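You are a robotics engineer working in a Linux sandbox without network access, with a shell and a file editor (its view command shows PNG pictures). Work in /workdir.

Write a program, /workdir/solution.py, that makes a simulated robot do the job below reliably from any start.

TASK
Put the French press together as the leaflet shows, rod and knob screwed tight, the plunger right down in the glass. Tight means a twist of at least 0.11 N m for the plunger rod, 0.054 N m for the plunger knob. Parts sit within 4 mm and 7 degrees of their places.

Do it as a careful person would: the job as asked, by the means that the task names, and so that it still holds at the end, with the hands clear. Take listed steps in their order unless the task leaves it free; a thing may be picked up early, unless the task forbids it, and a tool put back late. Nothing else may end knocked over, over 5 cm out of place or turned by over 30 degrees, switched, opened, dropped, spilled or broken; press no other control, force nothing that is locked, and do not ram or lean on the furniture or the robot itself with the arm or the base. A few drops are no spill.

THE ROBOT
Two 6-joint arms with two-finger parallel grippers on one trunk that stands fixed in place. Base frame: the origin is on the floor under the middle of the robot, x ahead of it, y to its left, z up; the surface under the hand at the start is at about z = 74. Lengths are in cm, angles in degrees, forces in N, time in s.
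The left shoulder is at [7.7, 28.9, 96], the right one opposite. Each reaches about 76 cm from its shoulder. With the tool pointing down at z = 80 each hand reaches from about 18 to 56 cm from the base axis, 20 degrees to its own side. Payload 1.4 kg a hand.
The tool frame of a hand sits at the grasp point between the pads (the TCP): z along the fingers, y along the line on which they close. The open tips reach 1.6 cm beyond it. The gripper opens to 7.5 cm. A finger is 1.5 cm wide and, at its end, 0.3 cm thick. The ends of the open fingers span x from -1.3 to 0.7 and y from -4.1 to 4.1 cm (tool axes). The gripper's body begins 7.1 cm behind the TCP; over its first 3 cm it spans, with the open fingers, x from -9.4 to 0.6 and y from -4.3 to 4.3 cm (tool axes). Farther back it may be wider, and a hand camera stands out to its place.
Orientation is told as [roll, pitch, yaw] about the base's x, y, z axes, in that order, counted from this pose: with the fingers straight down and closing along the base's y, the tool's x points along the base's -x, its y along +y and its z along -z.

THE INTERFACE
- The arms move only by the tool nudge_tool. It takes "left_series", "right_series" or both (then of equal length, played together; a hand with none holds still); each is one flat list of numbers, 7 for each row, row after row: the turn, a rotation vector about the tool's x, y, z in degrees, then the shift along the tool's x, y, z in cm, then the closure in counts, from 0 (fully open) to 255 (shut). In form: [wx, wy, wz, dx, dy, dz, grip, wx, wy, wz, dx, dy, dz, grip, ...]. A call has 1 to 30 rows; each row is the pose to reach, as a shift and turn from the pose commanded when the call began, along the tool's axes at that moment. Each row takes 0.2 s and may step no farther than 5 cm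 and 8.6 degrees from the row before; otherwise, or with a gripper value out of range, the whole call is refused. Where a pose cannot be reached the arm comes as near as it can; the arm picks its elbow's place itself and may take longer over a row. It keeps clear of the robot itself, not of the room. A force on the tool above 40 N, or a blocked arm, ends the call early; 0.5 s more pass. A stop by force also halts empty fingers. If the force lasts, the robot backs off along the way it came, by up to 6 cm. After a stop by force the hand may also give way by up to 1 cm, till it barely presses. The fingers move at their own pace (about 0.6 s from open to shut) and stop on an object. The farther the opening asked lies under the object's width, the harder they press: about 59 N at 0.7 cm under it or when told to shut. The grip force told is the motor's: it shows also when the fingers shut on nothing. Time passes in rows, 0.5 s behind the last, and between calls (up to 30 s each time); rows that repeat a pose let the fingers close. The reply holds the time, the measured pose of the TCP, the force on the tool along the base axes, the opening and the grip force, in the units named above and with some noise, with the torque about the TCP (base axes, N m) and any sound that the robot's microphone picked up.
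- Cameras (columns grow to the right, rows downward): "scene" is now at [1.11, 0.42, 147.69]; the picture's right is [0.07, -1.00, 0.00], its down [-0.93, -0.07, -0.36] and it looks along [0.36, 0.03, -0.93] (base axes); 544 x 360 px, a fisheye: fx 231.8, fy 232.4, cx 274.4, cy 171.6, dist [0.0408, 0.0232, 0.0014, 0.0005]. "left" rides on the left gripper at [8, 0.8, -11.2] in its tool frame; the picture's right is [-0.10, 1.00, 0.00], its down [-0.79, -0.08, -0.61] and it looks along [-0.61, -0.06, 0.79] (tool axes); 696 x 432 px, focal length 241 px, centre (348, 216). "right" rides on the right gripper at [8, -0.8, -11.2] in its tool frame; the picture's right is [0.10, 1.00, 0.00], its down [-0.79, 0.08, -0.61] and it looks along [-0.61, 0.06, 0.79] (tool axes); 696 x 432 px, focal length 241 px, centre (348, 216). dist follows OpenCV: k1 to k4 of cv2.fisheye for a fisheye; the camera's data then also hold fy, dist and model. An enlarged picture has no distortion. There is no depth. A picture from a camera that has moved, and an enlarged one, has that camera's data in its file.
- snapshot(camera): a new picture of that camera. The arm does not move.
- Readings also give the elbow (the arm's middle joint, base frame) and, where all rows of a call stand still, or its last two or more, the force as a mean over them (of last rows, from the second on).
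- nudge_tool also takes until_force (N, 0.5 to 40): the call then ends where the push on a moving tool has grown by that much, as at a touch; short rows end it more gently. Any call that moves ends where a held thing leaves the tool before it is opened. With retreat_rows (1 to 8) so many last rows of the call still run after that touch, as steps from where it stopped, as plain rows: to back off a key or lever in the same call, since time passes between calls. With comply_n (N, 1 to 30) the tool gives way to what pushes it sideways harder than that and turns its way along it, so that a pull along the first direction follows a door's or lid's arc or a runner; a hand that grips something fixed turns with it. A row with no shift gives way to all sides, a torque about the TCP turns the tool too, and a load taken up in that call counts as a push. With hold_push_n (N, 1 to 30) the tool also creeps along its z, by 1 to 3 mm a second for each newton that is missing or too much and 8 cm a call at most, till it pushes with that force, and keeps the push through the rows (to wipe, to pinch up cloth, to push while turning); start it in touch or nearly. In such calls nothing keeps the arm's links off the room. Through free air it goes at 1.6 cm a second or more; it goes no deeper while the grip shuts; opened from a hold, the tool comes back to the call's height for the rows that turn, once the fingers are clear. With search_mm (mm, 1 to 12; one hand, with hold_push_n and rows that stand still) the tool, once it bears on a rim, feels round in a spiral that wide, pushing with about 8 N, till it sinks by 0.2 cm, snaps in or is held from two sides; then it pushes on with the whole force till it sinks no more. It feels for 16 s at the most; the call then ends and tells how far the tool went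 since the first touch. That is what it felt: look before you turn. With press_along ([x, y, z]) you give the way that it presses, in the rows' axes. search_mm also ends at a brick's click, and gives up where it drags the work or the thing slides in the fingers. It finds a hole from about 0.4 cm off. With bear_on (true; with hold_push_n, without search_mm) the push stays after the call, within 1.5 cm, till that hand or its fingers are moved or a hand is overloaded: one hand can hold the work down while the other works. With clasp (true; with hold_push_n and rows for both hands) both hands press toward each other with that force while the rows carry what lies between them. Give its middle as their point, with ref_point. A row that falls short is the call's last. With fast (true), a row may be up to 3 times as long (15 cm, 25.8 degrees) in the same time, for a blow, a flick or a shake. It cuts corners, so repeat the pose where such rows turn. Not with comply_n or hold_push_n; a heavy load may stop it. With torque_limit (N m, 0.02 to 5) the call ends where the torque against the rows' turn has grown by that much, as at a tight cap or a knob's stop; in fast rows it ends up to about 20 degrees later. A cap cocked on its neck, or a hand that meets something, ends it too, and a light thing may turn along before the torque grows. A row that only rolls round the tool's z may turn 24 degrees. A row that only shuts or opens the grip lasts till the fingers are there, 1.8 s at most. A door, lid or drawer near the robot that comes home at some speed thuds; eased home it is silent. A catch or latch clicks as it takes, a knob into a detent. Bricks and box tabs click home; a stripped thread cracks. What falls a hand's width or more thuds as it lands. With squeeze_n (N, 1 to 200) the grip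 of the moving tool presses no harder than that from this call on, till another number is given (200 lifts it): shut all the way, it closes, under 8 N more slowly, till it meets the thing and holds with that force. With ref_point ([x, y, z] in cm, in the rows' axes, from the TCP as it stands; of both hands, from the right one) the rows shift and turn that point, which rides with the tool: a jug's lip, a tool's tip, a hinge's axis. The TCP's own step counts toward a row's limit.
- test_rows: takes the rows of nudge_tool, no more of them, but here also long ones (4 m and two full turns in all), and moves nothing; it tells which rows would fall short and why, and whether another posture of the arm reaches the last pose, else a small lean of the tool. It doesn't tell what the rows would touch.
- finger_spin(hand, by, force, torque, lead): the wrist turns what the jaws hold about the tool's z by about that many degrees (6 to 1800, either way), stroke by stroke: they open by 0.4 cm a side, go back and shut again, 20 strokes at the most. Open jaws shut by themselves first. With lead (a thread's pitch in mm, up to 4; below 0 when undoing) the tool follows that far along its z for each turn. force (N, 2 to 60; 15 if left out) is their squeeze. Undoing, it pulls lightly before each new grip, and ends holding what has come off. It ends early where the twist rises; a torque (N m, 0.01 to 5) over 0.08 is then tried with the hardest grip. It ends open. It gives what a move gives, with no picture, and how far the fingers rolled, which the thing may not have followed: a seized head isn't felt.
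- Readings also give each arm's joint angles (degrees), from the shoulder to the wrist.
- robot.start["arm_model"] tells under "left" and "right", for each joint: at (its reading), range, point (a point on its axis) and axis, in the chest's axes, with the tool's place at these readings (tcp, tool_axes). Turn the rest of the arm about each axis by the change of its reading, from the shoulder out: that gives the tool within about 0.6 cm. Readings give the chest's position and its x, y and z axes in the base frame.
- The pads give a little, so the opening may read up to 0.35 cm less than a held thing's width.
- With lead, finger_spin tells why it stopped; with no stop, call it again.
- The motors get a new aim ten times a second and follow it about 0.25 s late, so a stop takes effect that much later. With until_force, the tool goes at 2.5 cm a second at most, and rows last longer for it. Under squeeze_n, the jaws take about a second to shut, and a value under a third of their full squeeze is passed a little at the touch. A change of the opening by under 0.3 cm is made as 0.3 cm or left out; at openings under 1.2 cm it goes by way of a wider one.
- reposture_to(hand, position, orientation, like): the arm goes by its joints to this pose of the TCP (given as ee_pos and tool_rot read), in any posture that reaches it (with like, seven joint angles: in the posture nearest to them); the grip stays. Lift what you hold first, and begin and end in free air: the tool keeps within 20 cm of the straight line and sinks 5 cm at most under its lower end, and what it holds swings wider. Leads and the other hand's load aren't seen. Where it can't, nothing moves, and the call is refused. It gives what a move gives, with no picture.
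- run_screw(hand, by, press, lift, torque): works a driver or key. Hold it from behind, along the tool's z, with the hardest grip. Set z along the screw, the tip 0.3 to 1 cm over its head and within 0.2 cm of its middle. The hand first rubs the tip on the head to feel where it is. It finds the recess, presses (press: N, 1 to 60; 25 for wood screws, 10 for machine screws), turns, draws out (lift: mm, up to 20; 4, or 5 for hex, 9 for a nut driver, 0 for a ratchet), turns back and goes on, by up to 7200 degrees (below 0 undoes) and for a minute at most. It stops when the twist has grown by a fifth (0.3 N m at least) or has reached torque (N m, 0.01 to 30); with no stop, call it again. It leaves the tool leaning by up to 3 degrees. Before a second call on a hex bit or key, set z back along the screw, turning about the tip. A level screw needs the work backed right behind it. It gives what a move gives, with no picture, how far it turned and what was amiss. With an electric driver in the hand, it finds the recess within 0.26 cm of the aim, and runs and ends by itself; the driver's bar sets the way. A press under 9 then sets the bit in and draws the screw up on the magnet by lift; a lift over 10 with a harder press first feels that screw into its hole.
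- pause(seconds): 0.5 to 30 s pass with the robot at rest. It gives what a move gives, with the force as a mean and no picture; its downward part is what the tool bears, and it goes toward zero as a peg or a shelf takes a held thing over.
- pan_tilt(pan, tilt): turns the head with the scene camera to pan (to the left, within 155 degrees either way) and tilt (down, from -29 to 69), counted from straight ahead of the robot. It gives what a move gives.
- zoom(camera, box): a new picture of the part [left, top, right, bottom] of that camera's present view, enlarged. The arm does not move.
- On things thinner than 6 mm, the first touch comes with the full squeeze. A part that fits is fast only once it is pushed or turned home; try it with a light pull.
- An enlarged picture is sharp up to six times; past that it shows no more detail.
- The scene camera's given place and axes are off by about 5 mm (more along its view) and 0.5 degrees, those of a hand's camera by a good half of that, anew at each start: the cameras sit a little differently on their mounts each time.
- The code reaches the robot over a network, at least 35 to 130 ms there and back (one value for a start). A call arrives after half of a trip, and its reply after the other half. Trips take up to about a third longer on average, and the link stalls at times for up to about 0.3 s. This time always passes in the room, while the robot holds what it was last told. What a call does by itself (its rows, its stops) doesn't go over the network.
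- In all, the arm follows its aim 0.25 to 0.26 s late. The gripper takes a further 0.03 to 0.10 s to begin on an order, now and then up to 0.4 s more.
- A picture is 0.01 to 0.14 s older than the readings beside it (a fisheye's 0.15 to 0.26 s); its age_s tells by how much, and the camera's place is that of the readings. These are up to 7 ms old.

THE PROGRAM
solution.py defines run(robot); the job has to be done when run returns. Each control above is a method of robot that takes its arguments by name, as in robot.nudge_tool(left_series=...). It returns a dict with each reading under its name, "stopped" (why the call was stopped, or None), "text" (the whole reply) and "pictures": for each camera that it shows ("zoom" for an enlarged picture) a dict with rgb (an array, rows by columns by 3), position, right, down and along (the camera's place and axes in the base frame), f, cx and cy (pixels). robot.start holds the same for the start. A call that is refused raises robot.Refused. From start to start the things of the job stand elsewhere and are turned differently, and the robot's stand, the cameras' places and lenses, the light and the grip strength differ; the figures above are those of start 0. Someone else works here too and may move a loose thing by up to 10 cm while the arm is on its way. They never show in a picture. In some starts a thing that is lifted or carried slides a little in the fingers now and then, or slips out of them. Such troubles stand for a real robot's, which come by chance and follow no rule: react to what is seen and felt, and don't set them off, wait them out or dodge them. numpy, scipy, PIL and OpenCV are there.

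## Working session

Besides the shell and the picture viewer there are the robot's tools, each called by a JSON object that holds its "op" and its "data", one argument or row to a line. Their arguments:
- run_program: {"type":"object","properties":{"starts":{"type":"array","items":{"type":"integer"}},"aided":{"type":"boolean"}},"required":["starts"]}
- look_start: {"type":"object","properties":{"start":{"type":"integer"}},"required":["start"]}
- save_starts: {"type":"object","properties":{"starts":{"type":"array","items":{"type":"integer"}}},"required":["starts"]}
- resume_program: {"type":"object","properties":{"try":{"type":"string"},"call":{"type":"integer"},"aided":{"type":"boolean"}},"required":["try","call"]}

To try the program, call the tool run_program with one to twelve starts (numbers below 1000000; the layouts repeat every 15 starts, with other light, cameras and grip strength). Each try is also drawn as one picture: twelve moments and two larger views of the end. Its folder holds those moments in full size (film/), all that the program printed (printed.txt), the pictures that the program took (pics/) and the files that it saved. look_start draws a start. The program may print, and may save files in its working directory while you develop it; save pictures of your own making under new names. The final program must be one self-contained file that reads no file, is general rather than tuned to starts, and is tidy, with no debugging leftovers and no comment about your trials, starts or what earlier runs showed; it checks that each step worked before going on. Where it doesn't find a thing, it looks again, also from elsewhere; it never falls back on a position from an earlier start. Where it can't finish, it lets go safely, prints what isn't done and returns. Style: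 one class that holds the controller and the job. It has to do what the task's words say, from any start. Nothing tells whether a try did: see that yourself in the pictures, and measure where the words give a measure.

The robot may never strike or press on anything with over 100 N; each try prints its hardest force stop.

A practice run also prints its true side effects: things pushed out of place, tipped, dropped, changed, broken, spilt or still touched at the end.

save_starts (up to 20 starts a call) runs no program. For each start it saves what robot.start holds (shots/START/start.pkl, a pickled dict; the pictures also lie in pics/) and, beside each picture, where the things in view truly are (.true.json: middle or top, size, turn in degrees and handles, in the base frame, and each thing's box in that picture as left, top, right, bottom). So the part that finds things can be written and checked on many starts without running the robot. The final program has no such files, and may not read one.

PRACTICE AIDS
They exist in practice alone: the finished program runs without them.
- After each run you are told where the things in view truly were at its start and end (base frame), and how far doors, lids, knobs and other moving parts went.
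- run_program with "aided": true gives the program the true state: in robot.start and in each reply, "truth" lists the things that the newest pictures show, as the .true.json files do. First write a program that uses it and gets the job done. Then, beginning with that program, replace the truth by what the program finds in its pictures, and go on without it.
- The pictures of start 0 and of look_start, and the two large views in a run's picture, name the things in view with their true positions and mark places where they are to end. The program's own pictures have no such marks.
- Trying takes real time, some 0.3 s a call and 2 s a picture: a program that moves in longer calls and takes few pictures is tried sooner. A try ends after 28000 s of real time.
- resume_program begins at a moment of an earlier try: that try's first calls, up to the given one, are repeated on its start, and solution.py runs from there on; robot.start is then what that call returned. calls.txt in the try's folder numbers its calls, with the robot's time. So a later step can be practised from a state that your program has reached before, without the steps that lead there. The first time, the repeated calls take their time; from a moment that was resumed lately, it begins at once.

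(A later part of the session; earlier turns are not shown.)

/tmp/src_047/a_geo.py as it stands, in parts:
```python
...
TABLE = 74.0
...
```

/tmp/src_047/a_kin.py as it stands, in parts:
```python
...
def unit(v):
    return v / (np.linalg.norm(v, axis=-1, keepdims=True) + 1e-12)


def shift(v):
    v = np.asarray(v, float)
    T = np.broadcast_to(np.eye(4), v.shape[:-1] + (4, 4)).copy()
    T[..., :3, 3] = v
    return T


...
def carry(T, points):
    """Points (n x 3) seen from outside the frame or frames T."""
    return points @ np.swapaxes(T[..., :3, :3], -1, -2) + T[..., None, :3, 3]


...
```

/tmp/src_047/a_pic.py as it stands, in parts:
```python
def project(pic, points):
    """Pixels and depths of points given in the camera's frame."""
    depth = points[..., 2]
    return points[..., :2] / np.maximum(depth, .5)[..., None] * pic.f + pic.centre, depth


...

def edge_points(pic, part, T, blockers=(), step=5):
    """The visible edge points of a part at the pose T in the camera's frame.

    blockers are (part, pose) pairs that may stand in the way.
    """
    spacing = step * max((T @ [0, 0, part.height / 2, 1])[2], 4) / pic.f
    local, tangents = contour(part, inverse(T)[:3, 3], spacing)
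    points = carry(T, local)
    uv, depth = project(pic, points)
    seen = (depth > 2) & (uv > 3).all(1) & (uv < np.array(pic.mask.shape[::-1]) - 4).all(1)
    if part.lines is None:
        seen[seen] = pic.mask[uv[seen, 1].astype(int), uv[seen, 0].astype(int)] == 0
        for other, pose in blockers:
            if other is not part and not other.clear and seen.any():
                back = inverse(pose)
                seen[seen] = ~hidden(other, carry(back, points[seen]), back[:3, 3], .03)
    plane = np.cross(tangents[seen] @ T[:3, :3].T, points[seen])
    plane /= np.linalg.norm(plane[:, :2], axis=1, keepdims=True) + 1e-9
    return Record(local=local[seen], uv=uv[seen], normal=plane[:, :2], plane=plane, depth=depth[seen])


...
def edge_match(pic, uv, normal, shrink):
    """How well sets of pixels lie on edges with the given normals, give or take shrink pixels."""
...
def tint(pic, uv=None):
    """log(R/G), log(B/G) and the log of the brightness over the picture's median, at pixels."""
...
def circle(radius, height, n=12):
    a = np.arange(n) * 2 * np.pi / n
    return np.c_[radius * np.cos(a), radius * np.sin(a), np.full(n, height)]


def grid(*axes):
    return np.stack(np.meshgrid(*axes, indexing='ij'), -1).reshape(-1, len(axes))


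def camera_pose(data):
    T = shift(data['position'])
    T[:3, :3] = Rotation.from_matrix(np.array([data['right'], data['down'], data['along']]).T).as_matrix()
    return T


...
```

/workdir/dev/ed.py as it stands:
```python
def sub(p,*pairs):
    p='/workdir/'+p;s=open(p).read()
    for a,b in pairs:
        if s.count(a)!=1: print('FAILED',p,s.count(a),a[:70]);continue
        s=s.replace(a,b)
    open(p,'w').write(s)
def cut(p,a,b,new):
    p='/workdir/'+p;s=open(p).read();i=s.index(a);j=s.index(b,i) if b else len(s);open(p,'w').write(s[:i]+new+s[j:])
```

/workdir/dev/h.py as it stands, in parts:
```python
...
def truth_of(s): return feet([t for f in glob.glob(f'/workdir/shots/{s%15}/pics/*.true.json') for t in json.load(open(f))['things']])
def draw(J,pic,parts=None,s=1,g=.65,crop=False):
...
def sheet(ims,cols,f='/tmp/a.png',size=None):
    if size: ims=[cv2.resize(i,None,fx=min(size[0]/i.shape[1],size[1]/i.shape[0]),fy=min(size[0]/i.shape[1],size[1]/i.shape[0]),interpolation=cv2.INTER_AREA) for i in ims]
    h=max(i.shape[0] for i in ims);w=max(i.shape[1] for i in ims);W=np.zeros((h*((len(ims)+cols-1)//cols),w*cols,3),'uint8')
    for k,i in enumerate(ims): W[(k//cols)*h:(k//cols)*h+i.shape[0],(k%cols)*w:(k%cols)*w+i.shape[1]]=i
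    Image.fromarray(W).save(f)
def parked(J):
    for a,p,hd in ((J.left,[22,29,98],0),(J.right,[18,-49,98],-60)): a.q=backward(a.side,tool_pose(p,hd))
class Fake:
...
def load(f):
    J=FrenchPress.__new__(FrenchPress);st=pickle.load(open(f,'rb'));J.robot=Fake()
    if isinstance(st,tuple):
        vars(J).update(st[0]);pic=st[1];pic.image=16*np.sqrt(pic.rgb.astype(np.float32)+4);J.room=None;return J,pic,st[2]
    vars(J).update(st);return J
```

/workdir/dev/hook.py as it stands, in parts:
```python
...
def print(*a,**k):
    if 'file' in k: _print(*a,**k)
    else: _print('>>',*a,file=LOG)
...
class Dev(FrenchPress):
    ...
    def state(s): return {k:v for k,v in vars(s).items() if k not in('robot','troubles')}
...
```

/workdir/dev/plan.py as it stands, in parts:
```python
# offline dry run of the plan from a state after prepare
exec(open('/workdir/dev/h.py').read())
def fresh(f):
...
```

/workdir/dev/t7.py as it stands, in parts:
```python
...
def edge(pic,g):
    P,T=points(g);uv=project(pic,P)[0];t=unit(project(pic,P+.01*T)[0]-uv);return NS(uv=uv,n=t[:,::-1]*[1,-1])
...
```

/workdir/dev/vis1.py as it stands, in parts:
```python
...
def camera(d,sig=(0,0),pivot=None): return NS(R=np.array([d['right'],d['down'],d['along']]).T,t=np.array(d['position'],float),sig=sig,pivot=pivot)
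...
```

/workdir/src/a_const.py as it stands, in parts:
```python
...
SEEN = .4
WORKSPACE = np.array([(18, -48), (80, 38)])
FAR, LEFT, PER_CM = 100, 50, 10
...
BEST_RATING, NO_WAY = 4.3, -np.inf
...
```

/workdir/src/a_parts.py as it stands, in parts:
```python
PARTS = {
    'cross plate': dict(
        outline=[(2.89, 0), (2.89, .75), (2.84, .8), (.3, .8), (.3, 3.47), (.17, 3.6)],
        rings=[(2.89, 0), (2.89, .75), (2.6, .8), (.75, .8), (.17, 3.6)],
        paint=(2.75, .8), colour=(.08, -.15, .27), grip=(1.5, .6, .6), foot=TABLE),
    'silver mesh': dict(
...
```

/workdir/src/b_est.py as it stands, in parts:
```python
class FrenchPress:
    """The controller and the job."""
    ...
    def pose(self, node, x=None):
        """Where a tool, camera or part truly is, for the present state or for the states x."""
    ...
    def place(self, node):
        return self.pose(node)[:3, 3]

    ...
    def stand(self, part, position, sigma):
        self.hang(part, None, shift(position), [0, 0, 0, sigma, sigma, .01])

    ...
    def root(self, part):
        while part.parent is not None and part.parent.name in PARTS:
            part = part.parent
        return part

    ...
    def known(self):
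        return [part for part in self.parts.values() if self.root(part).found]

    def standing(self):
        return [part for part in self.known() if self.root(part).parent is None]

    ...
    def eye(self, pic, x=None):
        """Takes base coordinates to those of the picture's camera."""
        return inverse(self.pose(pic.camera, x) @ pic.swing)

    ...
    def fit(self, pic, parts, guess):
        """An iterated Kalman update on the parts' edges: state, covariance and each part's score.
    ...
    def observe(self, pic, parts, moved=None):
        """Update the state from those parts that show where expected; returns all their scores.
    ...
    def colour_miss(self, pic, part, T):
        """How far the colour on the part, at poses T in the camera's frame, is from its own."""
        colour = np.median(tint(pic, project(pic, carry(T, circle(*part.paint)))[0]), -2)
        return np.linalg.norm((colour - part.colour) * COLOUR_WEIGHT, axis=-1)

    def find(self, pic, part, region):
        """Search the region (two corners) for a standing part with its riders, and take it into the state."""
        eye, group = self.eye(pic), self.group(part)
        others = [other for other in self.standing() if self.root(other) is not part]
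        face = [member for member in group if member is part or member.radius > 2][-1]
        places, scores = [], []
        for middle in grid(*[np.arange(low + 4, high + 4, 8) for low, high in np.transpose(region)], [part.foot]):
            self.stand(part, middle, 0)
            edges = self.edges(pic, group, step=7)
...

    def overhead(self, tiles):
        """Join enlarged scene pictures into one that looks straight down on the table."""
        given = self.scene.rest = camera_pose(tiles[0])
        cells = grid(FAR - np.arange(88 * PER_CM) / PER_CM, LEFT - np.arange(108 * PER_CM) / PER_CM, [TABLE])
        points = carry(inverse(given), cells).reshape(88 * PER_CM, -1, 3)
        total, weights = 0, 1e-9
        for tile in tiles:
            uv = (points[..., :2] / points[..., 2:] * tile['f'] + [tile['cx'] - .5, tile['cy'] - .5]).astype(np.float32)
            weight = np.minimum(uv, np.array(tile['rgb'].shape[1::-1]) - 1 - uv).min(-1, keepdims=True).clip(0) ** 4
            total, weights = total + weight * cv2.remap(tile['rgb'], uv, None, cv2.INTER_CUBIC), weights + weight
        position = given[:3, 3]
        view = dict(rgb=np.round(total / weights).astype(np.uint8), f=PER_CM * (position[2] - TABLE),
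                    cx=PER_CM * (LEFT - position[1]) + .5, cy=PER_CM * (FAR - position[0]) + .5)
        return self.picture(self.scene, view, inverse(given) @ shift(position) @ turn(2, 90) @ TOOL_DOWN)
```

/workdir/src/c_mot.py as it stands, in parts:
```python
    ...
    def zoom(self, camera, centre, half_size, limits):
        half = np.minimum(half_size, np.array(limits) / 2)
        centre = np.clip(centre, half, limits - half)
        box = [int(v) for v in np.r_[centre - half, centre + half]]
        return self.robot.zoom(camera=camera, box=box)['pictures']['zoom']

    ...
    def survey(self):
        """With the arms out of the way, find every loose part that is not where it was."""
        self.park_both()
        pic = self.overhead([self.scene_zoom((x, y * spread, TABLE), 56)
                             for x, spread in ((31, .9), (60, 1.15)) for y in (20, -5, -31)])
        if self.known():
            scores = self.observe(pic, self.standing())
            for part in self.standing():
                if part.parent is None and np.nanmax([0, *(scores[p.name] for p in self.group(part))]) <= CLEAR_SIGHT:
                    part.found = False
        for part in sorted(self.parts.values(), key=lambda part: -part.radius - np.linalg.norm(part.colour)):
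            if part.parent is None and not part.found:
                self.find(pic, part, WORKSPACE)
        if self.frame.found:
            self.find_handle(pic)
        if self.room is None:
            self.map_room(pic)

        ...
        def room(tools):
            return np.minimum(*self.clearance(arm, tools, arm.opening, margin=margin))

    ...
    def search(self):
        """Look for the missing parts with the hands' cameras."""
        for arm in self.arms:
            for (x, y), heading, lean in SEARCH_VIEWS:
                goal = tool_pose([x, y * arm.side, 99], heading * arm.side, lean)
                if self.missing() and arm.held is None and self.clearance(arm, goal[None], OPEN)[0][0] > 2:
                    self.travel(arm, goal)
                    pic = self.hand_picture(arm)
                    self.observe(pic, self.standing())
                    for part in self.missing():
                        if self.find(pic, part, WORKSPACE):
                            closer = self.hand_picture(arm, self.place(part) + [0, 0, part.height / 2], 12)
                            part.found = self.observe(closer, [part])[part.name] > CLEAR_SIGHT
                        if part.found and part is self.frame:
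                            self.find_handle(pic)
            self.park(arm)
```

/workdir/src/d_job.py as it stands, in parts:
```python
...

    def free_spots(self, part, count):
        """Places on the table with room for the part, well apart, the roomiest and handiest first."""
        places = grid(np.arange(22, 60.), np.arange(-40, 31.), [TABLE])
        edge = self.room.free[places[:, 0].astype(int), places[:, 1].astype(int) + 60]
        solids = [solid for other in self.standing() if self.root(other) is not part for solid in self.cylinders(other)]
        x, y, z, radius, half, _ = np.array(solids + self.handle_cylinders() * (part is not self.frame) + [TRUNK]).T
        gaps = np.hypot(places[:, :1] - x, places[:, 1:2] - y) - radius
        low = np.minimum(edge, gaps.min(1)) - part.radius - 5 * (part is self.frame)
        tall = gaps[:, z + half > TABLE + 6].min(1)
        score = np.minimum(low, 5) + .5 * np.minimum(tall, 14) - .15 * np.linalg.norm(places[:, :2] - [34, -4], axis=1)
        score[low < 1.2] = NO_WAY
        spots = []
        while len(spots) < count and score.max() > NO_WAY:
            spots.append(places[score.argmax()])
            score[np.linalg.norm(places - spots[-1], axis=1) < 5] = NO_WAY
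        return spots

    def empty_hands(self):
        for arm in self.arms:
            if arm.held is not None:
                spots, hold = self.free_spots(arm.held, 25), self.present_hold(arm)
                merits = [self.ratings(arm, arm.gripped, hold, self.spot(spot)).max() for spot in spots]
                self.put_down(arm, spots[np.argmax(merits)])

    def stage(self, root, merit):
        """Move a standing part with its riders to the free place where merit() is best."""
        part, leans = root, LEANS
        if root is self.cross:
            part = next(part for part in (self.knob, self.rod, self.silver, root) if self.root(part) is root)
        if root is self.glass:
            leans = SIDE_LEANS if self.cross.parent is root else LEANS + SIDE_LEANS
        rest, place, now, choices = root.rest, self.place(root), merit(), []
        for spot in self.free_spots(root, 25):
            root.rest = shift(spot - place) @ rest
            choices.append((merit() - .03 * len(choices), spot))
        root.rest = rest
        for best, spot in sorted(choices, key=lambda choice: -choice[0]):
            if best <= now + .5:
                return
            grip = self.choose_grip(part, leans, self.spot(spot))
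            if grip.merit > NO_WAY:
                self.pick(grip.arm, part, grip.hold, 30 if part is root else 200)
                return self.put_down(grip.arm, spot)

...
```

View /tmp/a.png

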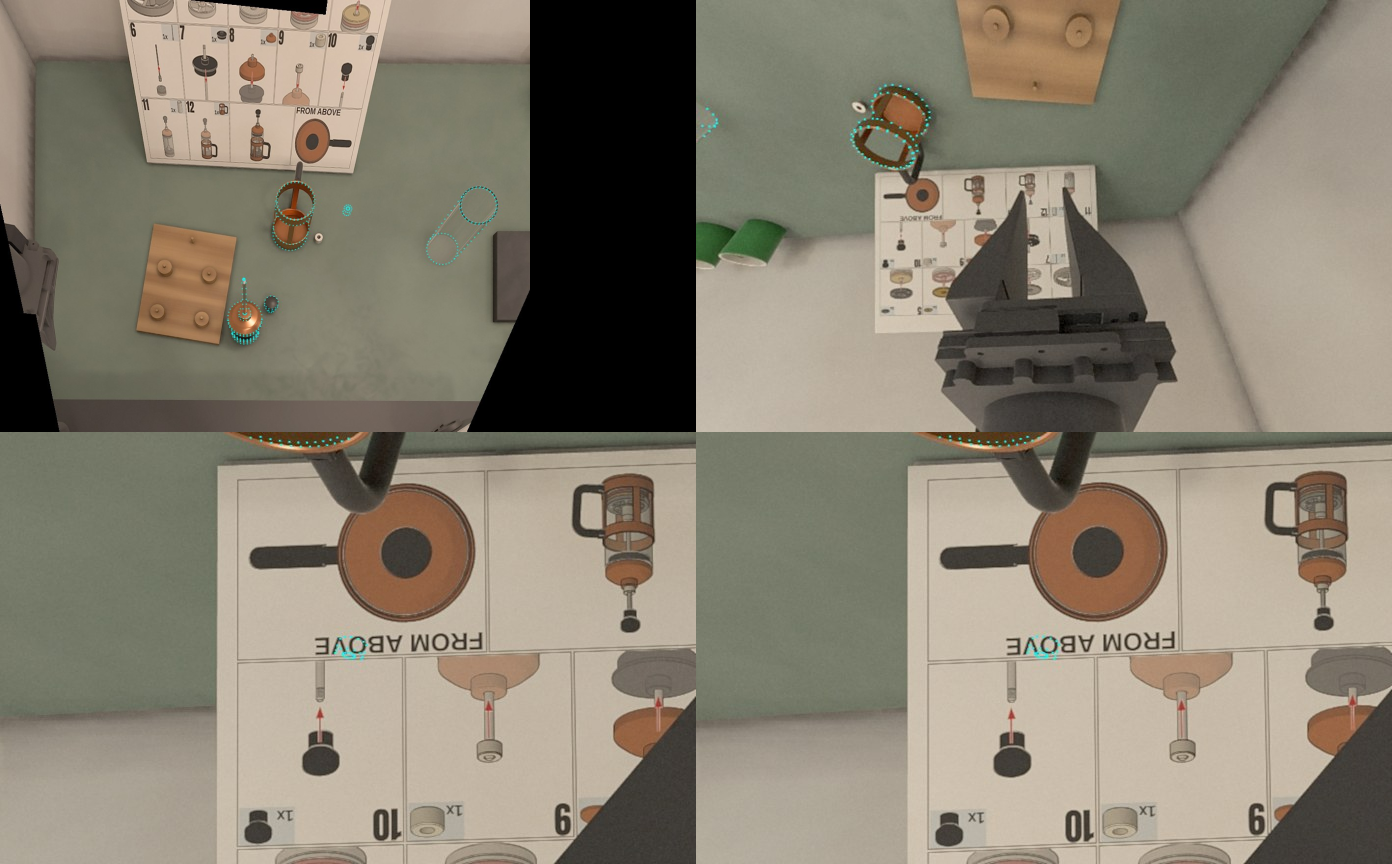

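```bash
cd /workdir; cat dev/h.py; cat > dev/f1.py <<'E'
exec(open('/workdir/dev/h.py').read())
J,pic,parts=load('runs/047_start10/o158.pkl')
S=pickle.load(open('runs/047_start10/s11.pkl','rb'));J.room=S['room']
J.observe(pic,J.standing())
print(J.place(J.bush),J.place(J.frame))
print(J.room.gaps[44:56,40:52,2].round(1))
b=J.bush;b.found=False
print(J.find(pic,b,WORKSPACE),J.place(b))
J.room=None;b.found=False
print(J.find(pic,b,WORKSPACE),J.place(b))
E
python3 dev/f1.py
```

```text
import pickle,json,glob,time,sys
from PIL import Image
def build(*extra): return ''.join(open(f'/workdir/src/{f}.py').read() for f in ('a_geo','a_parts','a_const','a_kin','a_pic','b_est')+extra)
import os
exec(build(*[f for f in ('c_mot','d_job') if os.path.exists(f'/workdir/src/{f}.py')]))
np.set_printoptions(precision=2,suppress=True,linewidth=170)
def feet(T):
    o={}
    for t in T:
        if t['name'] in PARTS:
            p=np.array([*t['centre'][:2],t['foot_top_z'][0]])
            if t['name']=='press frame': a=np.radians(t['yaw']);p[:2]-=2.45*np.array([np.cos(a),np.sin(a)])
            o[t['name']]=p
    return o
def truth_of(s): return feet([t for f in glob.glob(f'/workdir/shots/{s%15}/pics/*.true.json') for t in json.load(open(f))['things']])
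def draw(J,pic,parts=None,s=1,g=.65,crop=False):
    im=cv2.resize((255*(pic.rgb/255.)**g).astype('uint8'),None,fx=s,fy=s,interpolation=cv2.INTER_CUBIC);U=[]
    m=cv2.resize(pic.mask,None,fx=s,fy=s)>0;im[m,2]=np.minimum(im[m,2],215)+40
    for e in J.edges(pic,parts or J.known()):
        uv=(e.uv+.5)*s-.5;U.append(uv)
        for u,v in uv: cv2.circle(im,(int(u*16),int(v*16)),12,(0,255,255),-1,cv2.LINE_AA,4)
    if crop:
        U=np.vstack(U);a=np.maximum(U.min(0)-20,0).astype(int);c=(U.max(0)+20).astype(int);im=im[a[1]:c[1],a[0]:c[0]]
    return im
def sheet(ims,cols,f='/tmp/a.png',size=None):
    if size: ims=[cv2.resize(i,None,fx=min(size[0]/i.shape[1],size[1]/i.shape[0]),fy=min(size[0]/i.shape[1],size[1]/i.shape[0]),interpolation=cv2.INTER_AREA) for i in ims]
    h=max(i.shape[0] for i in ims);w=max(i.shape[1] for i in ims);W=np.zeros((h*((len(ims)+cols-1)//cols),w*cols,3),'uint8')
    for k,i in enumerate(ims): W[(k//cols)*h:(k//cols)*h+i.shape[0],(k%cols)*w:(k%cols)*w+i.shape[1]]=i
    Image.fromarray(W).save(f)
def parked(J):
    for a,p,hd in ((J.left,[22,29,98],0),(J.right,[18,-49,98],-60)): a.q=backward(a.side,tool_pose(p,hd))
class Fake:
    Refused=Trouble
    def __init__(s,n=0): s.start=pickle.load(open(f'/workdir/shots/{n%15}/start.pkl','rb'))
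def load(f):
    J=FrenchPress.__new__(FrenchPress);st=pickle.load(open(f,'rb'));J.robot=Fake()
    if isinstance(st,tuple):
        vars(J).update(st[0]);pic=st[1];pic.image=16*np.sqrt(pic.rgb.astype(np.float32)+4);J.room=None;return J,pic,st[2]
    vars(J).update(st);return J
[ 57.21 -21.02  73.99] [52.84 -9.3  73.97]
[[20.1 19.7 19.4 19.1 18.9 18.7 18.6 18.5 18.5 18.5 18.5 18.6]
 [19.2 18.8 18.5 18.2 17.9 17.7 17.6 17.5 17.5 17.5 17.5 17.6]
 [18.3 17.9 17.5 17.2 17.  16.8 16.6 16.5 16.5 16.5 16.5 16.6]
 [17.4 17.  16.6 16.3 16.  15.8 15.6 15.5 15.5 15.5 15.5 15.6]
 [16.5 16.1 15.7 15.3 15.  14.8 14.6 14.5 14.5 14.5 14.5 14.6]
 [15.5 15.2 14.7 14.4 14.1 13.8 13.6 13.5 13.5 13.5 13.5 13.6]
 [14.5 14.3 13.8 13.4 13.1 12.8 12.7 12.5 12.5 12.5 12.5 12.7]
 [13.5 13.4 12.9 12.5 12.1 11.9 11.7 11.5 11.5 11.5 11.5 11.7]
 [12.5 12.5 12.  11.6 11.2 10.9 10.7 10.5 10.5 10.5 10.5 10.7]
 [11.5 11.5 11.2 10.7 10.3  9.9  9.7  9.5  9.5  9.5  9.5  9.7]
 [10.5 10.5 10.3  9.8  9.3  9.   8.7  8.6  8.5  8.5  8.6  8.7]
 [ 9.5  9.5  9.5  8.9  8.4  8.   7.7  7.6  7.5  7.5  7.6  7.7]]
False [ 73.2 -23.7  74. ]
True [75.66 16.03 74.  ]
```

```bash
cd /workdir; cat > dev/f1.py <<'E'
exec(open('/workdir/dev/h.py').read())
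J,pic,parts=load('runs/047_start10/o158.pkl')
S=pickle.load(open('runs/047_start10/s11.pkl','rb'));J.room=S['room']
J.observe(pic,J.standing())
b=J.bush;b.found=False
f=J.fit
def g(pic,gr,x):
    r=f(pic,gr,x);print('cand',J.place(b),r[2],J.colour_miss(pic,b,J.eye(pic,r[0])@J.pose(b,r[0])));return r
J.fit=g
print(J.find(pic,b,WORKSPACE),J.place(b))
print(J.find(pic,b,np.array([(46,-19),(54,-11)])),J.place(b))
print(np.median(tint(pic, project(pic, carry(J.eye(pic)@J.pose(b), circle(*b.paint)))[0]), -2))
im=draw(J,pic,[b],s=4,crop=True)
R=J.room
sheet([im,np.dstack([255*(R.gaps[...,2]>.4),255*(R.free>0),255*(R.floor>74)]).astype('uint8')[::-1,::-1].copy()],2,size=(600,500))
E
python3 dev/f1.py
```

```text
cand [42.6  0.3 74. ] [0.25] 0.6318021136290846
cand [50.6 10.7 74. ] [0.46] 1.2148052260070812
cand [ 73.2 -23.7  74. ] [0.39] 0.16480726353740363
False [ 73.2 -23.7  74. ]
cand [ 51.4 -15.1  74. ] [0.88] 0.1306958241399124
cand [ 53.2 -14.2  74. ] [0.26] 0.7618742240950896
cand [ 49.3 -14.8  74. ] [0.28] 0.7027521752881741
True [ 51.41 -15.06  74.  ]
[ 0.15 -0.17  0.74]
```

View /tmp/a.png

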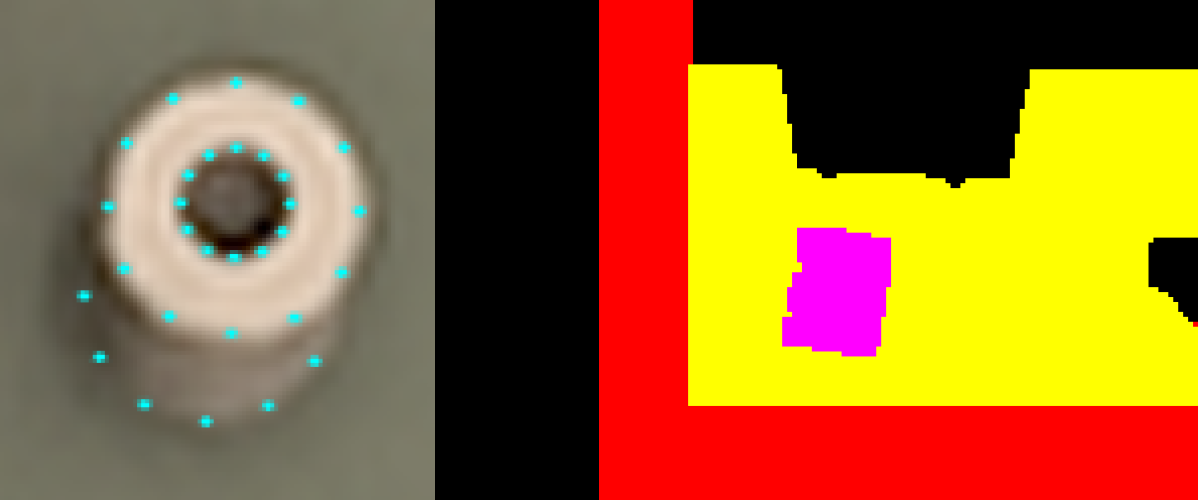

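```bash
cd /workdir; python3 - <<'E'
exec(open('/workdir/dev/ed.py').read())
cut('src/b_est.py',"    def find(self, pic, part, region):","    def overhead(",'''    def open_to_view(self, pic, part, spots):
        """Which spots have room for the part and are not behind the things that stand about."""
        good = np.ones(len(spots), bool)
        for other in self.standing():
            if self.root(other) is not part:
                good &= np.linalg.norm((spots - self.place(other))[:, :2], axis=1) > other.radius + part.radius
        if self.room is not None:
            sight = spots + np.array([0, 4, 8, 12])[:, None, None] * unit(self.place(pic.camera) - spots)
            cells = np.moveaxis(sight + [0, 60, 2 - TABLE], -1, 0)
            good &= ndimage.map_coordinates(self.room.gaps, cells, order=0, mode='nearest').min(0) > 0
        return good

    def candidates(self, pic, part, face):
        """The few places where the edges of a part with its riders, and the colour of its face, match best."""
        eye, group = self.eye(pic), self.group(part)
        places, scores = [np.zeros((0, 3))], []
        for middle in grid(*[np.arange(low + 4, high, 8) for low, high in WORKSPACE.T], [part.foot]):
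            self.stand(part, middle, 0)
            members = [(member, eye @ self.pose(member)) for member in group]
            edges = [edge_points(pic, member, T, members, 7, False) for member, T in members]
            points = np.vstack([carry(self.pose(member), edge.local) for member, edge in zip(group, edges)])
            spots = middle + grid(np.arange(-4, 4, .3), np.arange(-4, 4, .3), [0])
            spots = spots[self.open_to_view(pic, part, spots)]
            if len(points) >= 10 and len(spots):
                some, T = slice(None, None, len(points) // 60 + 1), eye @ shift(spots - middle)
                shrink = int(np.clip(.25 * pic.f / carry(eye, points)[:, 2].mean() + .5, 1, 6))
                normal = np.vstack([edge.normal for edge in edges])
                score = edge_match(pic, project(pic, carry(T, points[some]))[0], normal[some], shrink)
                places.append(spots)
                scores.extend(score - .25 * np.minimum(self.colour_miss(pic, face, T @ self.pose(face)), 1))
        return best_apart(np.vstack(places), np.array(scores), 2, 5)

    def find(self, pic, part):
        """Search the table for a standing part with its riders, and take it into the state."""
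        group, best = self.group(part), None
        face = [member for member in group if member is part or member.radius > 2][-1]
        for spot in self.candidates(pic, part, face):
            self.stand(part, spot, 1.5)
            x, P, fits = self.fit(pic, group, self.x)
            score = min(fits[[member is face for member in group]][0], np.nanmean(np.r_[fits, SEEN]) + .05)
            miss = self.colour_miss(pic, face, self.eye(pic, x) @ self.pose(face, x))
            if score > SEEN and miss < 1 and (best is None or score - .4 * miss > best[0]):
                best = score - .4 * miss, spot, x, P
        if best:
            self.stand(part, best[1], 1.5)
            self.x, self.P = best[2:]
        part.found = best is not None
        return part.found

''')
sub('src/a_pic.py',("def edge_points(pic, part, T, blockers=(), step=5):","def edge_points(pic, part, T, blockers, step, masked=True):"),
("        seen[seen] = pic.mask[uv[seen, 1].astype(int), uv[seen, 0].astype(int)] == 0\n","        if masked:\n            seen[seen] = pic.mask[uv[seen, 1].astype(int), uv[seen, 0].astype(int)] == 0\n"),
("def camera_pose(data):",'''def best_apart(places, scores, apart, count):
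    """The places with the highest scores, no two of them nearer than apart."""
    best = []
    while len(best) < count and scores.max(initial=NO_WAY) > NO_WAY:
        best.append(places[scores.argmax()])
        scores = np.where(np.linalg.norm(places - best[-1], axis=1) < apart, NO_WAY, scores)
    return best


def camera_pose(data):'''))
sub('src/c_mot.py',("self.find(pic, part, WORKSPACE)\n        if self.frame","self.find(pic, part)\n        if self.frame"),("if self.find(pic, part, WORKSPACE):","if self.find(pic, part):"))
sub('src/d_job.py',("""        score[low < 1.2] = NO_WAY
        spots = []
        while len(spots) < count and score.max() > NO_WAY:
            spots.append(places[score.argmax()])
            score[np.linalg.norm(places - spots[-1], axis=1) < 5] = NO_WAY
        return spots
""","""        return best_apart(places, np.where(low < 1.2, NO_WAY, score), 5, 25)
"""),("def free_spots(self, part, count):","def free_spots(self, part):"),("self.free_spots(arm.held, 25)","self.free_spots(arm.held)"),("self.free_spots(root, 25)","self.free_spots(root)"))
E
cat > dev/f2.py <<'E'
exec(open('/workdir/dev/h.py').read())
A=np.array([p for s in range(15) for p in truth_of(s).values()]);print(A.min(0),A.max(0))
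for n in PARTS:
    A=np.array([truth_of(s)[n] for s in range(15) if n in truth_of(s)]);print(n,len(A),A.min(0)[:2],A.max(0)[:2])
E
python3 dev/f2.py; cat dev/plan.py; ls runs/047_start10/pics | head -30; ls runs | grep -c .
```

```text
[ 21.4 -45.3  74. ] [71.8 31.7 76. ]
cross plate 15 [ 38.2 -27.3] [63.2 25.4]
silver mesh 15 [39.6 12.7] [62.  31.7]
red spacer 15 [36.2  4.1] [59.9 22.9]
gold mesh 15 [30.8  9.9] [53.3 31. ]
spiral plate 15 [27.9  1.3] [51.2 22.7]
plunger rod 15 [44.  10.4] [67.3 28.6]
splash guard 15 [ 27.  -45.3] [70.6  4.1]
copper lid 15 [ 21.4 -40.3] [71.7  2.3]
guide bush 13 [ 31.3 -28.8] [63.1 -3.7]
plunger knob 15 [ 29.3 -35.7] [53.8  6.2]
glass beaker 15 [ 26.7 -43.5] [71.8  2.6]
press frame 15 [ 38.73 -21.98] [68.32 15.65]
# offline dry run of the plan from a state after prepare
exec(open('/workdir/dev/h.py').read())
def fresh(f):
    J=load(f);F=FrenchPress(Fake())
    for n,p in F.parts.items():
        for k,v in vars(p).items():
            if (k in PARTS[n] and k!='foot') or not hasattr(J.parts[n],k): setattr(J.parts[n],k,v)
    for a,b in zip(F.arms,J.arms):
        for k,v in vars(a).items(): vars(b).setdefault(k,v)
    J.room.posts=list(J.room.posts)
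    return J
class Dry(FrenchPress):
    def pick(s,arm,part,hold,force):
        tool=shift(s.place(part))@hold;root=s.root(part);hd=np.degrees(np.arctan2(-tool[0,1],tool[1,1]));arm.q=s.aim(arm,lifted(tool,0))
        s.out.append('%s:%s%.0f'%(part.name.split()[-1][:3] if 'mesh' not in part.name and 'plate' not in part.name else part.name[:3],arm.name[0],np.degrees(np.arccos(-tool[2,2]))))
        s.hang(root,arm,inverse(s.pose(arm))@shift(s.place(root))@turn(2,hd),np.zeros(6));arm.held,arm.gripped=root,part
        if root is s.frame: s.handle-=hd
    def put_down(s,arm,p):
        s.out.append('->(%d,%d)'%tuple(p[:2]));s.stand(arm.held,p,.1);arm.held=None;parked(s)
    def choose_grip(s,*a):
        g=super().choose_grip(*a);s.g=g;return g
def dry(J):
    J.__class__=Dry;J.out=[];parked(J)
    def put(part,base,h,leans,site,grip=None):
        arm=J.take(grip or part,leans,site);J.out[-1]+='/%.0f'%J.g.merit
        if part in (J.rod,J.knob): J.out[-1]+='[%d]'%len(J.stroke_range(arm,part,inverse(J.pose(part))@J.pose(arm),site))
        J.mount(part,base,h);arm.held=None;parked(J)
    def st(p,l): g=J.choose_stroke(p,l);J.out.append('turn:%s'%(g.arm.name[0]+'%.0f'%g.sweep if g.merit>-np.inf else 'NONE'))
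    try:
        J.set_out_cross()
        for p,h in((J.silver,.8),(J.red,1.2),(J.gold,1.6),(J.spiral,2)): put(p,J.cross,h,LEANS,J.site(J.cross,h+.45))
        put(J.rod,J.cross,2.55,LEANS[2:],J.site(J.cross,3.6));st(J.rod,LEANS[:4]);st(J.socket(),[55])
        for p,h in((J.guard,1.25),(J.lid,2.7),(J.bush,5.4)): put(p,J.rod,h,LEANS,J.site(J.rod,max(h+.45,16.7-p.grip[0]-6.8)))
        put(J.knob,J.rod,15.85,LEANS[2:],J.site(J.rod,16.7));st(J.knob,LEANS[:4])
        J.set_out_glass()
        put(J.cross,J.glass,.4,TOP_LEANS,J.site(J.glass,.4,8),J.knob)
        put(J.glass,J.frame,.4,SIDE_LEANS,J.site(J.frame,.4,8))
    except Trouble as e: J.out.append('FAIL '+str(e))
    return ' '.join(J.out)
if __name__=='__main__':
    for f in sys.argv[1:]:
        t=time.time();print(f.split('/')[-2 if 'runs' in f else -1],dry(fresh(f)),'%.0fs'%(time.time()-t))
000_left.json
000_left.png
000_right.json
000_right.png
000_scene.json
000_scene.png
002_scene.json
002_scene.png
008_zoom.json
008_zoom.png
009_zoom.json
009_zoom.png
010_zoom.json
010_zoom.png
011_zoom.json
011_zoom.png
012_zoom.json
012_zoom.png
013_zoom.json
013_zoom.png
016_left.json
016_left.png
018_left.json
018_left.png
021_left.json
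021_left.png
027_right.json
027_right.png
030_right.json
030_right.png
72
```

```bash
cd /workdir; sed -i 's/WORKSPACE = np.array(\[(18, -48), (80, 38)\])/WORKSPACE = np.array([(18, -56), (80, 38)])/' src/a_parts.py
cat > dev/f3.py <<'E'
exec(open('/workdir/dev/h.py').read())
def rd(f):
    d=json.load(open(f+'.json'));d['rgb']=np.array(Image.open(f+'.png').convert('RGB'));return d
for run in sys.argv[1:]:
    s=int(run.split('start')[1]);T=truth_of(s);J=FrenchPress(Fake(s));parked(J)
    tiles=[rd(f[:-4]) for f in sorted(glob.glob(f'runs/{run}/pics/*zoom.png'))[:6]];it=iter(tiles)
    J.park_both=lambda:None;J.scene_zoom=lambda *a:next(it);t=time.time();J.survey();t=time.time()-t
    err={n:np.linalg.norm((J.place(p)-T[n])[:2]) if p.found and n in T else np.nan for n,p in J.parts.items()}
    pic=J.overhead(tiles);out=[]
    for n,p in J.parts.items():
        if not p.found: continue
        at=J.place(p);x,P,rest=J.x.copy(),J.P.copy(),p.rest
        p.found=False
        if not J.find(pic,p) or np.linalg.norm(J.place(p)-at)>.5: out.append('REFIND '+n)
        f=J.open_to_view;J.open_to_view=lambda pic,part,sp:f(pic,part,sp)&(np.linalg.norm(sp-at,axis=1)>p.radius+5)
        p.found=False
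        if J.find(pic,p): out.append('FALSE %s %s %.2f'%(n,J.place(p).round(),J.observe(pic,[p])[n]))
        del J.open_to_view;J.x,J.P,p.rest,p.found=x,P,rest,True
    print(run,'%.0fs'%t,'max err %.2f'%np.nanmax(list(err.values())),[n for n,e in err.items() if not e<1.5],out,flush=True)
E
(python3 dev/f3.py 042_start1 042_start2 042_start3 045_start4 045_start5 045_start6 045_start7 > /tmp/f3a.txt 2>&1 &); python3 dev/f3.py 045_start8 045_start9 047_start10 047_start11 047_start12 047_start13 047_start14; cat /tmp/f3a.txt
```

```text
045_start8 11s max err 0.57 [] ['FALSE cross plate [63. -9. 74.] 0.42', 'FALSE silver mesh [62. -9. 76.] 0.41', 'FALSE plunger rod [56. 20. 75.] 0.47', 'FALSE plunger knob [60. -9. 74.] 0.51']
045_start9 8s max err 0.90 [] ['FALSE silver mesh [65. 28. 76.] 0.43', 'FALSE spiral plate [65. 28. 76.] 0.39', 'FALSE plunger rod [65. -2. 75.] 0.42', 'FALSE guide bush [64. 28. 74.] 0.48', 'REFIND plunger knob', 'FALSE plunger knob [ 35. -40.  74.] 0.40']
047_start10 8s max err 1.14 [] ['FALSE plunger rod [63. -9. 75.] 0.46', 'FALSE guide bush [66. 19. 74.] 0.45', 'FALSE glass beaker [45. -8. 74.] 0.41']
047_start11 11s max err 2.06 ['cross plate', 'silver mesh', 'red spacer', 'gold mesh', 'spiral plate', 'plunger rod', 'splash guard', 'copper lid', 'guide bush', 'plunger knob', 'glass beaker', 'press frame'] ['FALSE silver mesh [77. 22. 76.] 0.46', 'FALSE gold mesh [77. 22. 76.] 0.46', 'FALSE spiral plate [77. 22. 76.] 0.44', 'FALSE plunger rod [78. 28. 75.] 0.42', 'FALSE guide bush [80. 33. 74.] 0.48', 'FALSE plunger knob [18. 23. 74.] 0.46', 'FALSE glass beaker [ 44. -10.  74.] 0.42']
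047_start12 11s max err 1.28 ['guide bush'] ['FALSE silver mesh [65. 12. 76.] 0.43', 'FALSE spiral plate [64. 11. 76.] 0.38', 'FALSE plunger rod [63. 14. 75.] 0.53', 'FALSE guide bush [64. 13. 74.] 0.35', 'FALSE plunger knob [ 37. -14.  74.] 0.47', 'FALSE glass beaker [ 34. -16.  74.] 0.42']
047_start13 12s max err 0.67 [] ['FALSE cross plate [55.  1. 74.] 0.41', 'FALSE spiral plate [44. 39. 76.] 0.67', 'FALSE plunger rod [ 25. -45.  75.] 0.43', 'FALSE guide bush [ 27. -47.  74.] 0.63', 'FALSE plunger knob [52.  1. 74.] 0.57', 'FALSE glass beaker [43.  5. 74.] 0.41']
047_start14 8s max err 1.19 [] ['FALSE spiral plate [48. 40. 76.] 0.55', 'FALSE plunger rod [54. -4. 75.] 0.45', 'FALSE splash guard [59. -8. 74.] 0.42', 'FALSE guide bush [ 61. -11.  74.] 0.47', 'FALSE press frame [60. -7. 74.] 0.42']
042_start1 11s max err 0.72 [] ['FALSE spiral plate [72. 19. 76.] 0.40', 'FALSE plunger rod [76. -7. 75.] 0.43', 'FALSE guide bush [76.  4. 74.] 0.40', 'FALSE plunger knob [ 46. -41.  74.] 0.50', 'FALSE glass beaker [52. 14. 74.] 0.44']
042_start2 10s max err 0.89 [] ['FALSE silver mesh [74. 18. 76.] 0.46', 'FALSE spiral plate [74. 18. 76.] 0.41', 'FALSE plunger rod [73. 21. 75.] 0.55', 'FALSE guide bush [74. 20. 74.] 0.42', 'FALSE plunger knob [19. 24. 74.] 0.42', 'FALSE glass beaker [ 43. -19.  74.] 0.47']
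042_start3 10s max err 1.05 [] ['FALSE silver mesh [ 56. -27.  76.] 0.42', 'FALSE gold mesh [ 56. -28.  76.] 0.41', 'FALSE plunger rod [67.  0. 75.] 0.47', 'FALSE guide bush [66. 24. 74.] 0.43', 'FALSE plunger knob [54. -7. 74.] 0.47', 'FALSE glass beaker [66. -3. 74.] 0.44']
045_start4 12s max err 1.69 ['plunger knob', 'press frame'] ['FALSE cross plate [ 74. -13.  74.] 0.42', 'FALSE silver mesh [ 71. -13.  76.] 0.48', 'FALSE spiral plate [ 70. -13.  76.] 0.41', 'FALSE plunger rod [ 75. -13.  75.] 0.43', 'FALSE splash guard [ 73. -12.  74.] 0.47', 'FALSE guide bush [ 75. -10.  74.] 0.42', 'FALSE plunger knob [19. 24. 74.] 0.38']
045_start5 10s max err 1.06 [] ['FALSE cross plate [ 50. -14.  74.] 0.41', 'FALSE silver mesh [ 49. -14.  76.] 0.44', 'FALSE plunger rod [ 51. -22.  75.] 0.42', 'FALSE guide bush [70. 24. 74.] 0.42', 'FALSE plunger knob [ 53. -13.  74.] 0.52']
045_start6 11s max err 1.10 [] ['FALSE silver mesh [69. 14. 76.] 0.45', 'FALSE plunger rod [66. 18. 75.] 0.40', 'REFIND plunger knob', 'FALSE plunger knob [ 41. -12.  74.] 0.50', 'FALSE glass beaker [ 41. -10.  74.] 0.44']
```

```bash
cd /workdir; cat > dev/f4.py <<'E'
exec(open('/workdir/dev/h.py').read())
def rd(f):
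    d=json.load(open(f+'.json'));d['rgb']=np.array(Image.open(f+'.png').convert('RGB'));return d
rows=[]
for run in sys.argv[2:]:
    s=int(run.split('start')[1]);J=FrenchPress(Fake(s));parked(J)
    tiles=[rd(f[:-4]) for f in sorted(glob.glob(f'runs/{run}/pics/*zoom.png'))[:6]];it=iter(tiles)
    J.park_both=lambda:None;J.scene_zoom=lambda *a:next(it);J.survey()
    pics=[('top',J.overhead(tiles))];room=J.room;Js=[J]
    for k in range(1,7):
        try: K,pic,_=load(f'runs/{run}/o{k:03d}.pkl')
        except Exception as e: continue
        if pic.camera.name!='scene' and k in(2,5): K.observe(pic,K.known());K.room=room;pics.append(('hand',pic));Js.append(K)
    for (kind,pic),J in zip(pics,Js):
      for n,p in J.parts.items():
        if not p.found: continue
        at=J.place(p);x,P,rest=J.x.copy(),J.P.copy(),p.rest;vis=J.observe(pic,[p])[n];J.x,J.P=x.copy(),P.copy()
        ok=J.open_to_view(pic,p,at[None])[0];hit=False
        for spot in J.candidates(pic,p,p):
            J.stand(p,spot,1.5);xx,PP,fits=J.fit(pic,[p],J.x);T=J.eye(pic,xx)@J.pose(p,xx);miss=J.colour_miss(pic,p,T)
            d=np.linalg.norm(J.pose(p,xx)[:3,3]-at);hit|=d<.8
            ring=tint(pic,project(pic,carry(T,circle(p.radius+.8,0,24)))[0])
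            rows.append((run,kind,n,d,fits[0],miss,len(J.edges(pic,[p],xx)[0].uv),*J.pose(p,xx)[:2,3]))
        if not hit and (kind=='top' or vis>.6): print(run,kind,n,'not a candidate',ok,at,'%.2f'%vis,flush=True)
        J.x,J.P,p.rest,p.found=x,P,rest,True
pickle.dump(rows,open(sys.argv[1],'wb'))
E
(python3 dev/f4.py /tmp/r1.pkl 042_start1 042_start2 042_start3 045_start4 045_start5 045_start6 045_start7 > /tmp/f3a.txt 2>&1 &); python3 dev/f4.py /tmp/r2.pkl 045_start8 045_start9 047_start10 047_start11 047_start12 047_start13 047_start14; sleep 15; cat /tmp/f3a.txt
python3 - <<'E'
import pickle,numpy as np
np.set_printoptions(precision=2,suppress=True,linewidth=170)
R=pickle.load(open('/tmp/r1.pkl','rb'))+pickle.load(open('/tmp/r2.pkl','rb'))
for kind in('top','hand'):
  for n in dict.fromkeys(r[2] for r in R):
    t=np.array([r[4:6] for r in R if r[1]==kind and r[2]==n and r[3]<.8 and r[4]==r[4]]);f=np.array([r[4:6] for r in R if r[1]==kind and r[2]==n and r[3]>6 and r[4]==r[4] and r[5]<1]).reshape(-1,2)
    print(kind,n[:9],len(t),'true score',np.sort(t[:,0])[:3],'miss',np.sort(t[:,1])[-2:],'merit',np.sort(t[:,0]-.4*t[:,1])[:3],'false',np.sort(f[:,0]-.4*f[:,1])[-4:])
E
```

```text
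047_start11 hand spiral plate not a candidate True [43.38 14.86 76.  ] 0.80
047_start12 hand red spacer not a candidate True [51.73  4.96 76.  ] 0.73
045_start6 hand spiral plate not a candidate True [43.07 15.37 76.  ] 0.73
045_start6 hand press frame not a candidate True [ 47.72 -11.07  73.99] 0.69
top cross pla 14 true score [0.8  0.81 0.83] miss [0.14 0.14] merit [0.75 0.77 0.8 ] false [0.22 0.25 0.3  0.38]
top silver me 14 true score [0.74 0.76 0.76] miss [0.12 0.13] merit [0.71 0.72 0.73] false [0.38 0.39 0.39 0.43]
top red space 14 true score [0.79 0.8  0.8 ] miss [0.1  0.11] merit [0.75 0.77 0.78] false []
top gold mesh 14 true score [0.79 0.79 0.79] miss [0.14 0.14] merit [0.75 0.75 0.76] false [0.1  0.1  0.1  0.15]
top spiral pl 14 true score [0.77 0.77 0.79] miss [0.13 0.15] merit [0.72 0.73 0.75] false [0.31 0.33 0.34 0.54]
top plunger r 14 true score [0.68 0.69 0.71] miss [0.1  0.14] merit [0.64 0.65 0.69] false [0.4  0.4  0.46 0.52]
top splash gu 14 true score [0.77 0.79 0.8 ] miss [0.17 0.31] merit [0.69 0.72 0.75] false [0.27 0.29 0.37 0.38]
top copper li 14 true score [0.71 0.78 0.78] miss [0.18 0.19] merit [0.65 0.71 0.74] false [0.12 0.12 0.12 0.16]
top guide bus 14 true score [0.84 0.86 0.87] miss [0.12 0.13] merit [0.82 0.83 0.83] false [0.31 0.35 0.35 0.37]
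top plunger k 14 true score [0.57 0.6  0.63] miss [0.11 0.14] merit [0.51 0.58 0.59] false [0.39 0.43 0.45 0.45]
top glass bea 14 true score [0.69 0.69 0.69] miss [0.11 0.13] merit [0.65 0.65 0.66] false [0.37 0.39 0.4  0.4 ]
top press fra 14 true score [0.75 0.76 0.76] miss [0.19 0.2 ] merit [0.7  0.71 0.72] false [0.2  0.23 0.29 0.3 ]
hand cross pla 23 true score [0.61 0.64 0.66] miss [0.4  0.45] merit [0.47 0.48 0.59] false [0.41 0.41 0.43 0.43]
hand silver me 15 true score [0.63 0.67 0.68] miss [0.24 0.35] merit [0.55 0.57 0.6 ] false [0.48 0.49 0.51 0.56]
hand red space 15 true score [0.58 0.61 0.62] miss [0.46 0.53] merit [0.4  0.4  0.44] false []
hand gold mesh 16 true score [0.56 0.62 0.64] miss [0.2  0.35] merit [0.49 0.56 0.57] false [0.35 0.37 0.38 0.41]
hand spiral pl 15 true score [0.65 0.69 0.73] miss [0.58 0.66] merit [0.56 0.58 0.59] false [0.39 0.4  0.45 0.47]
hand plunger r 12 true score [0.62 0.64 0.66] miss [0.22 0.25] merit [0.53 0.59 0.6 ] false [0.52 0.54 0.59 0.62]
hand splash gu 16 true score [0.68 0.7  0.7 ] miss [0.26 0.49] merit [0.49 0.66 0.67] false [0.29 0.31 0.31 0.32]
hand copper li 19 true score [0.73 0.79 0.8 ] miss [0.5  0.73] merit [0.51 0.63 0.69] false [0.19 0.23 0.32 0.45]
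hand guide bus 14 true score [0.66 0.68 0.69] miss [0.26 0.27] merit [0.59 0.59 0.62] false [0.52 0.56 0.57 0.57]
hand plunger k 19 true score [0.71 0.73 0.73] miss [0.47 0.63] merit [0.48 0.59 0.59] false [0.43 0.48 0.49 0.54]
hand glass bea 15 true score [0.53 0.6  0.6 ] miss [0.37 0.42] merit [0.39 0.49 0.53] false [0.4  0.4  0.43 0.56]
hand press fra 15 true score [0.67 0.73 0.74] miss [0.87 0.92] merit [0.41 0.46 0.49] false [0.28 0.3  0.32 0.37]
```

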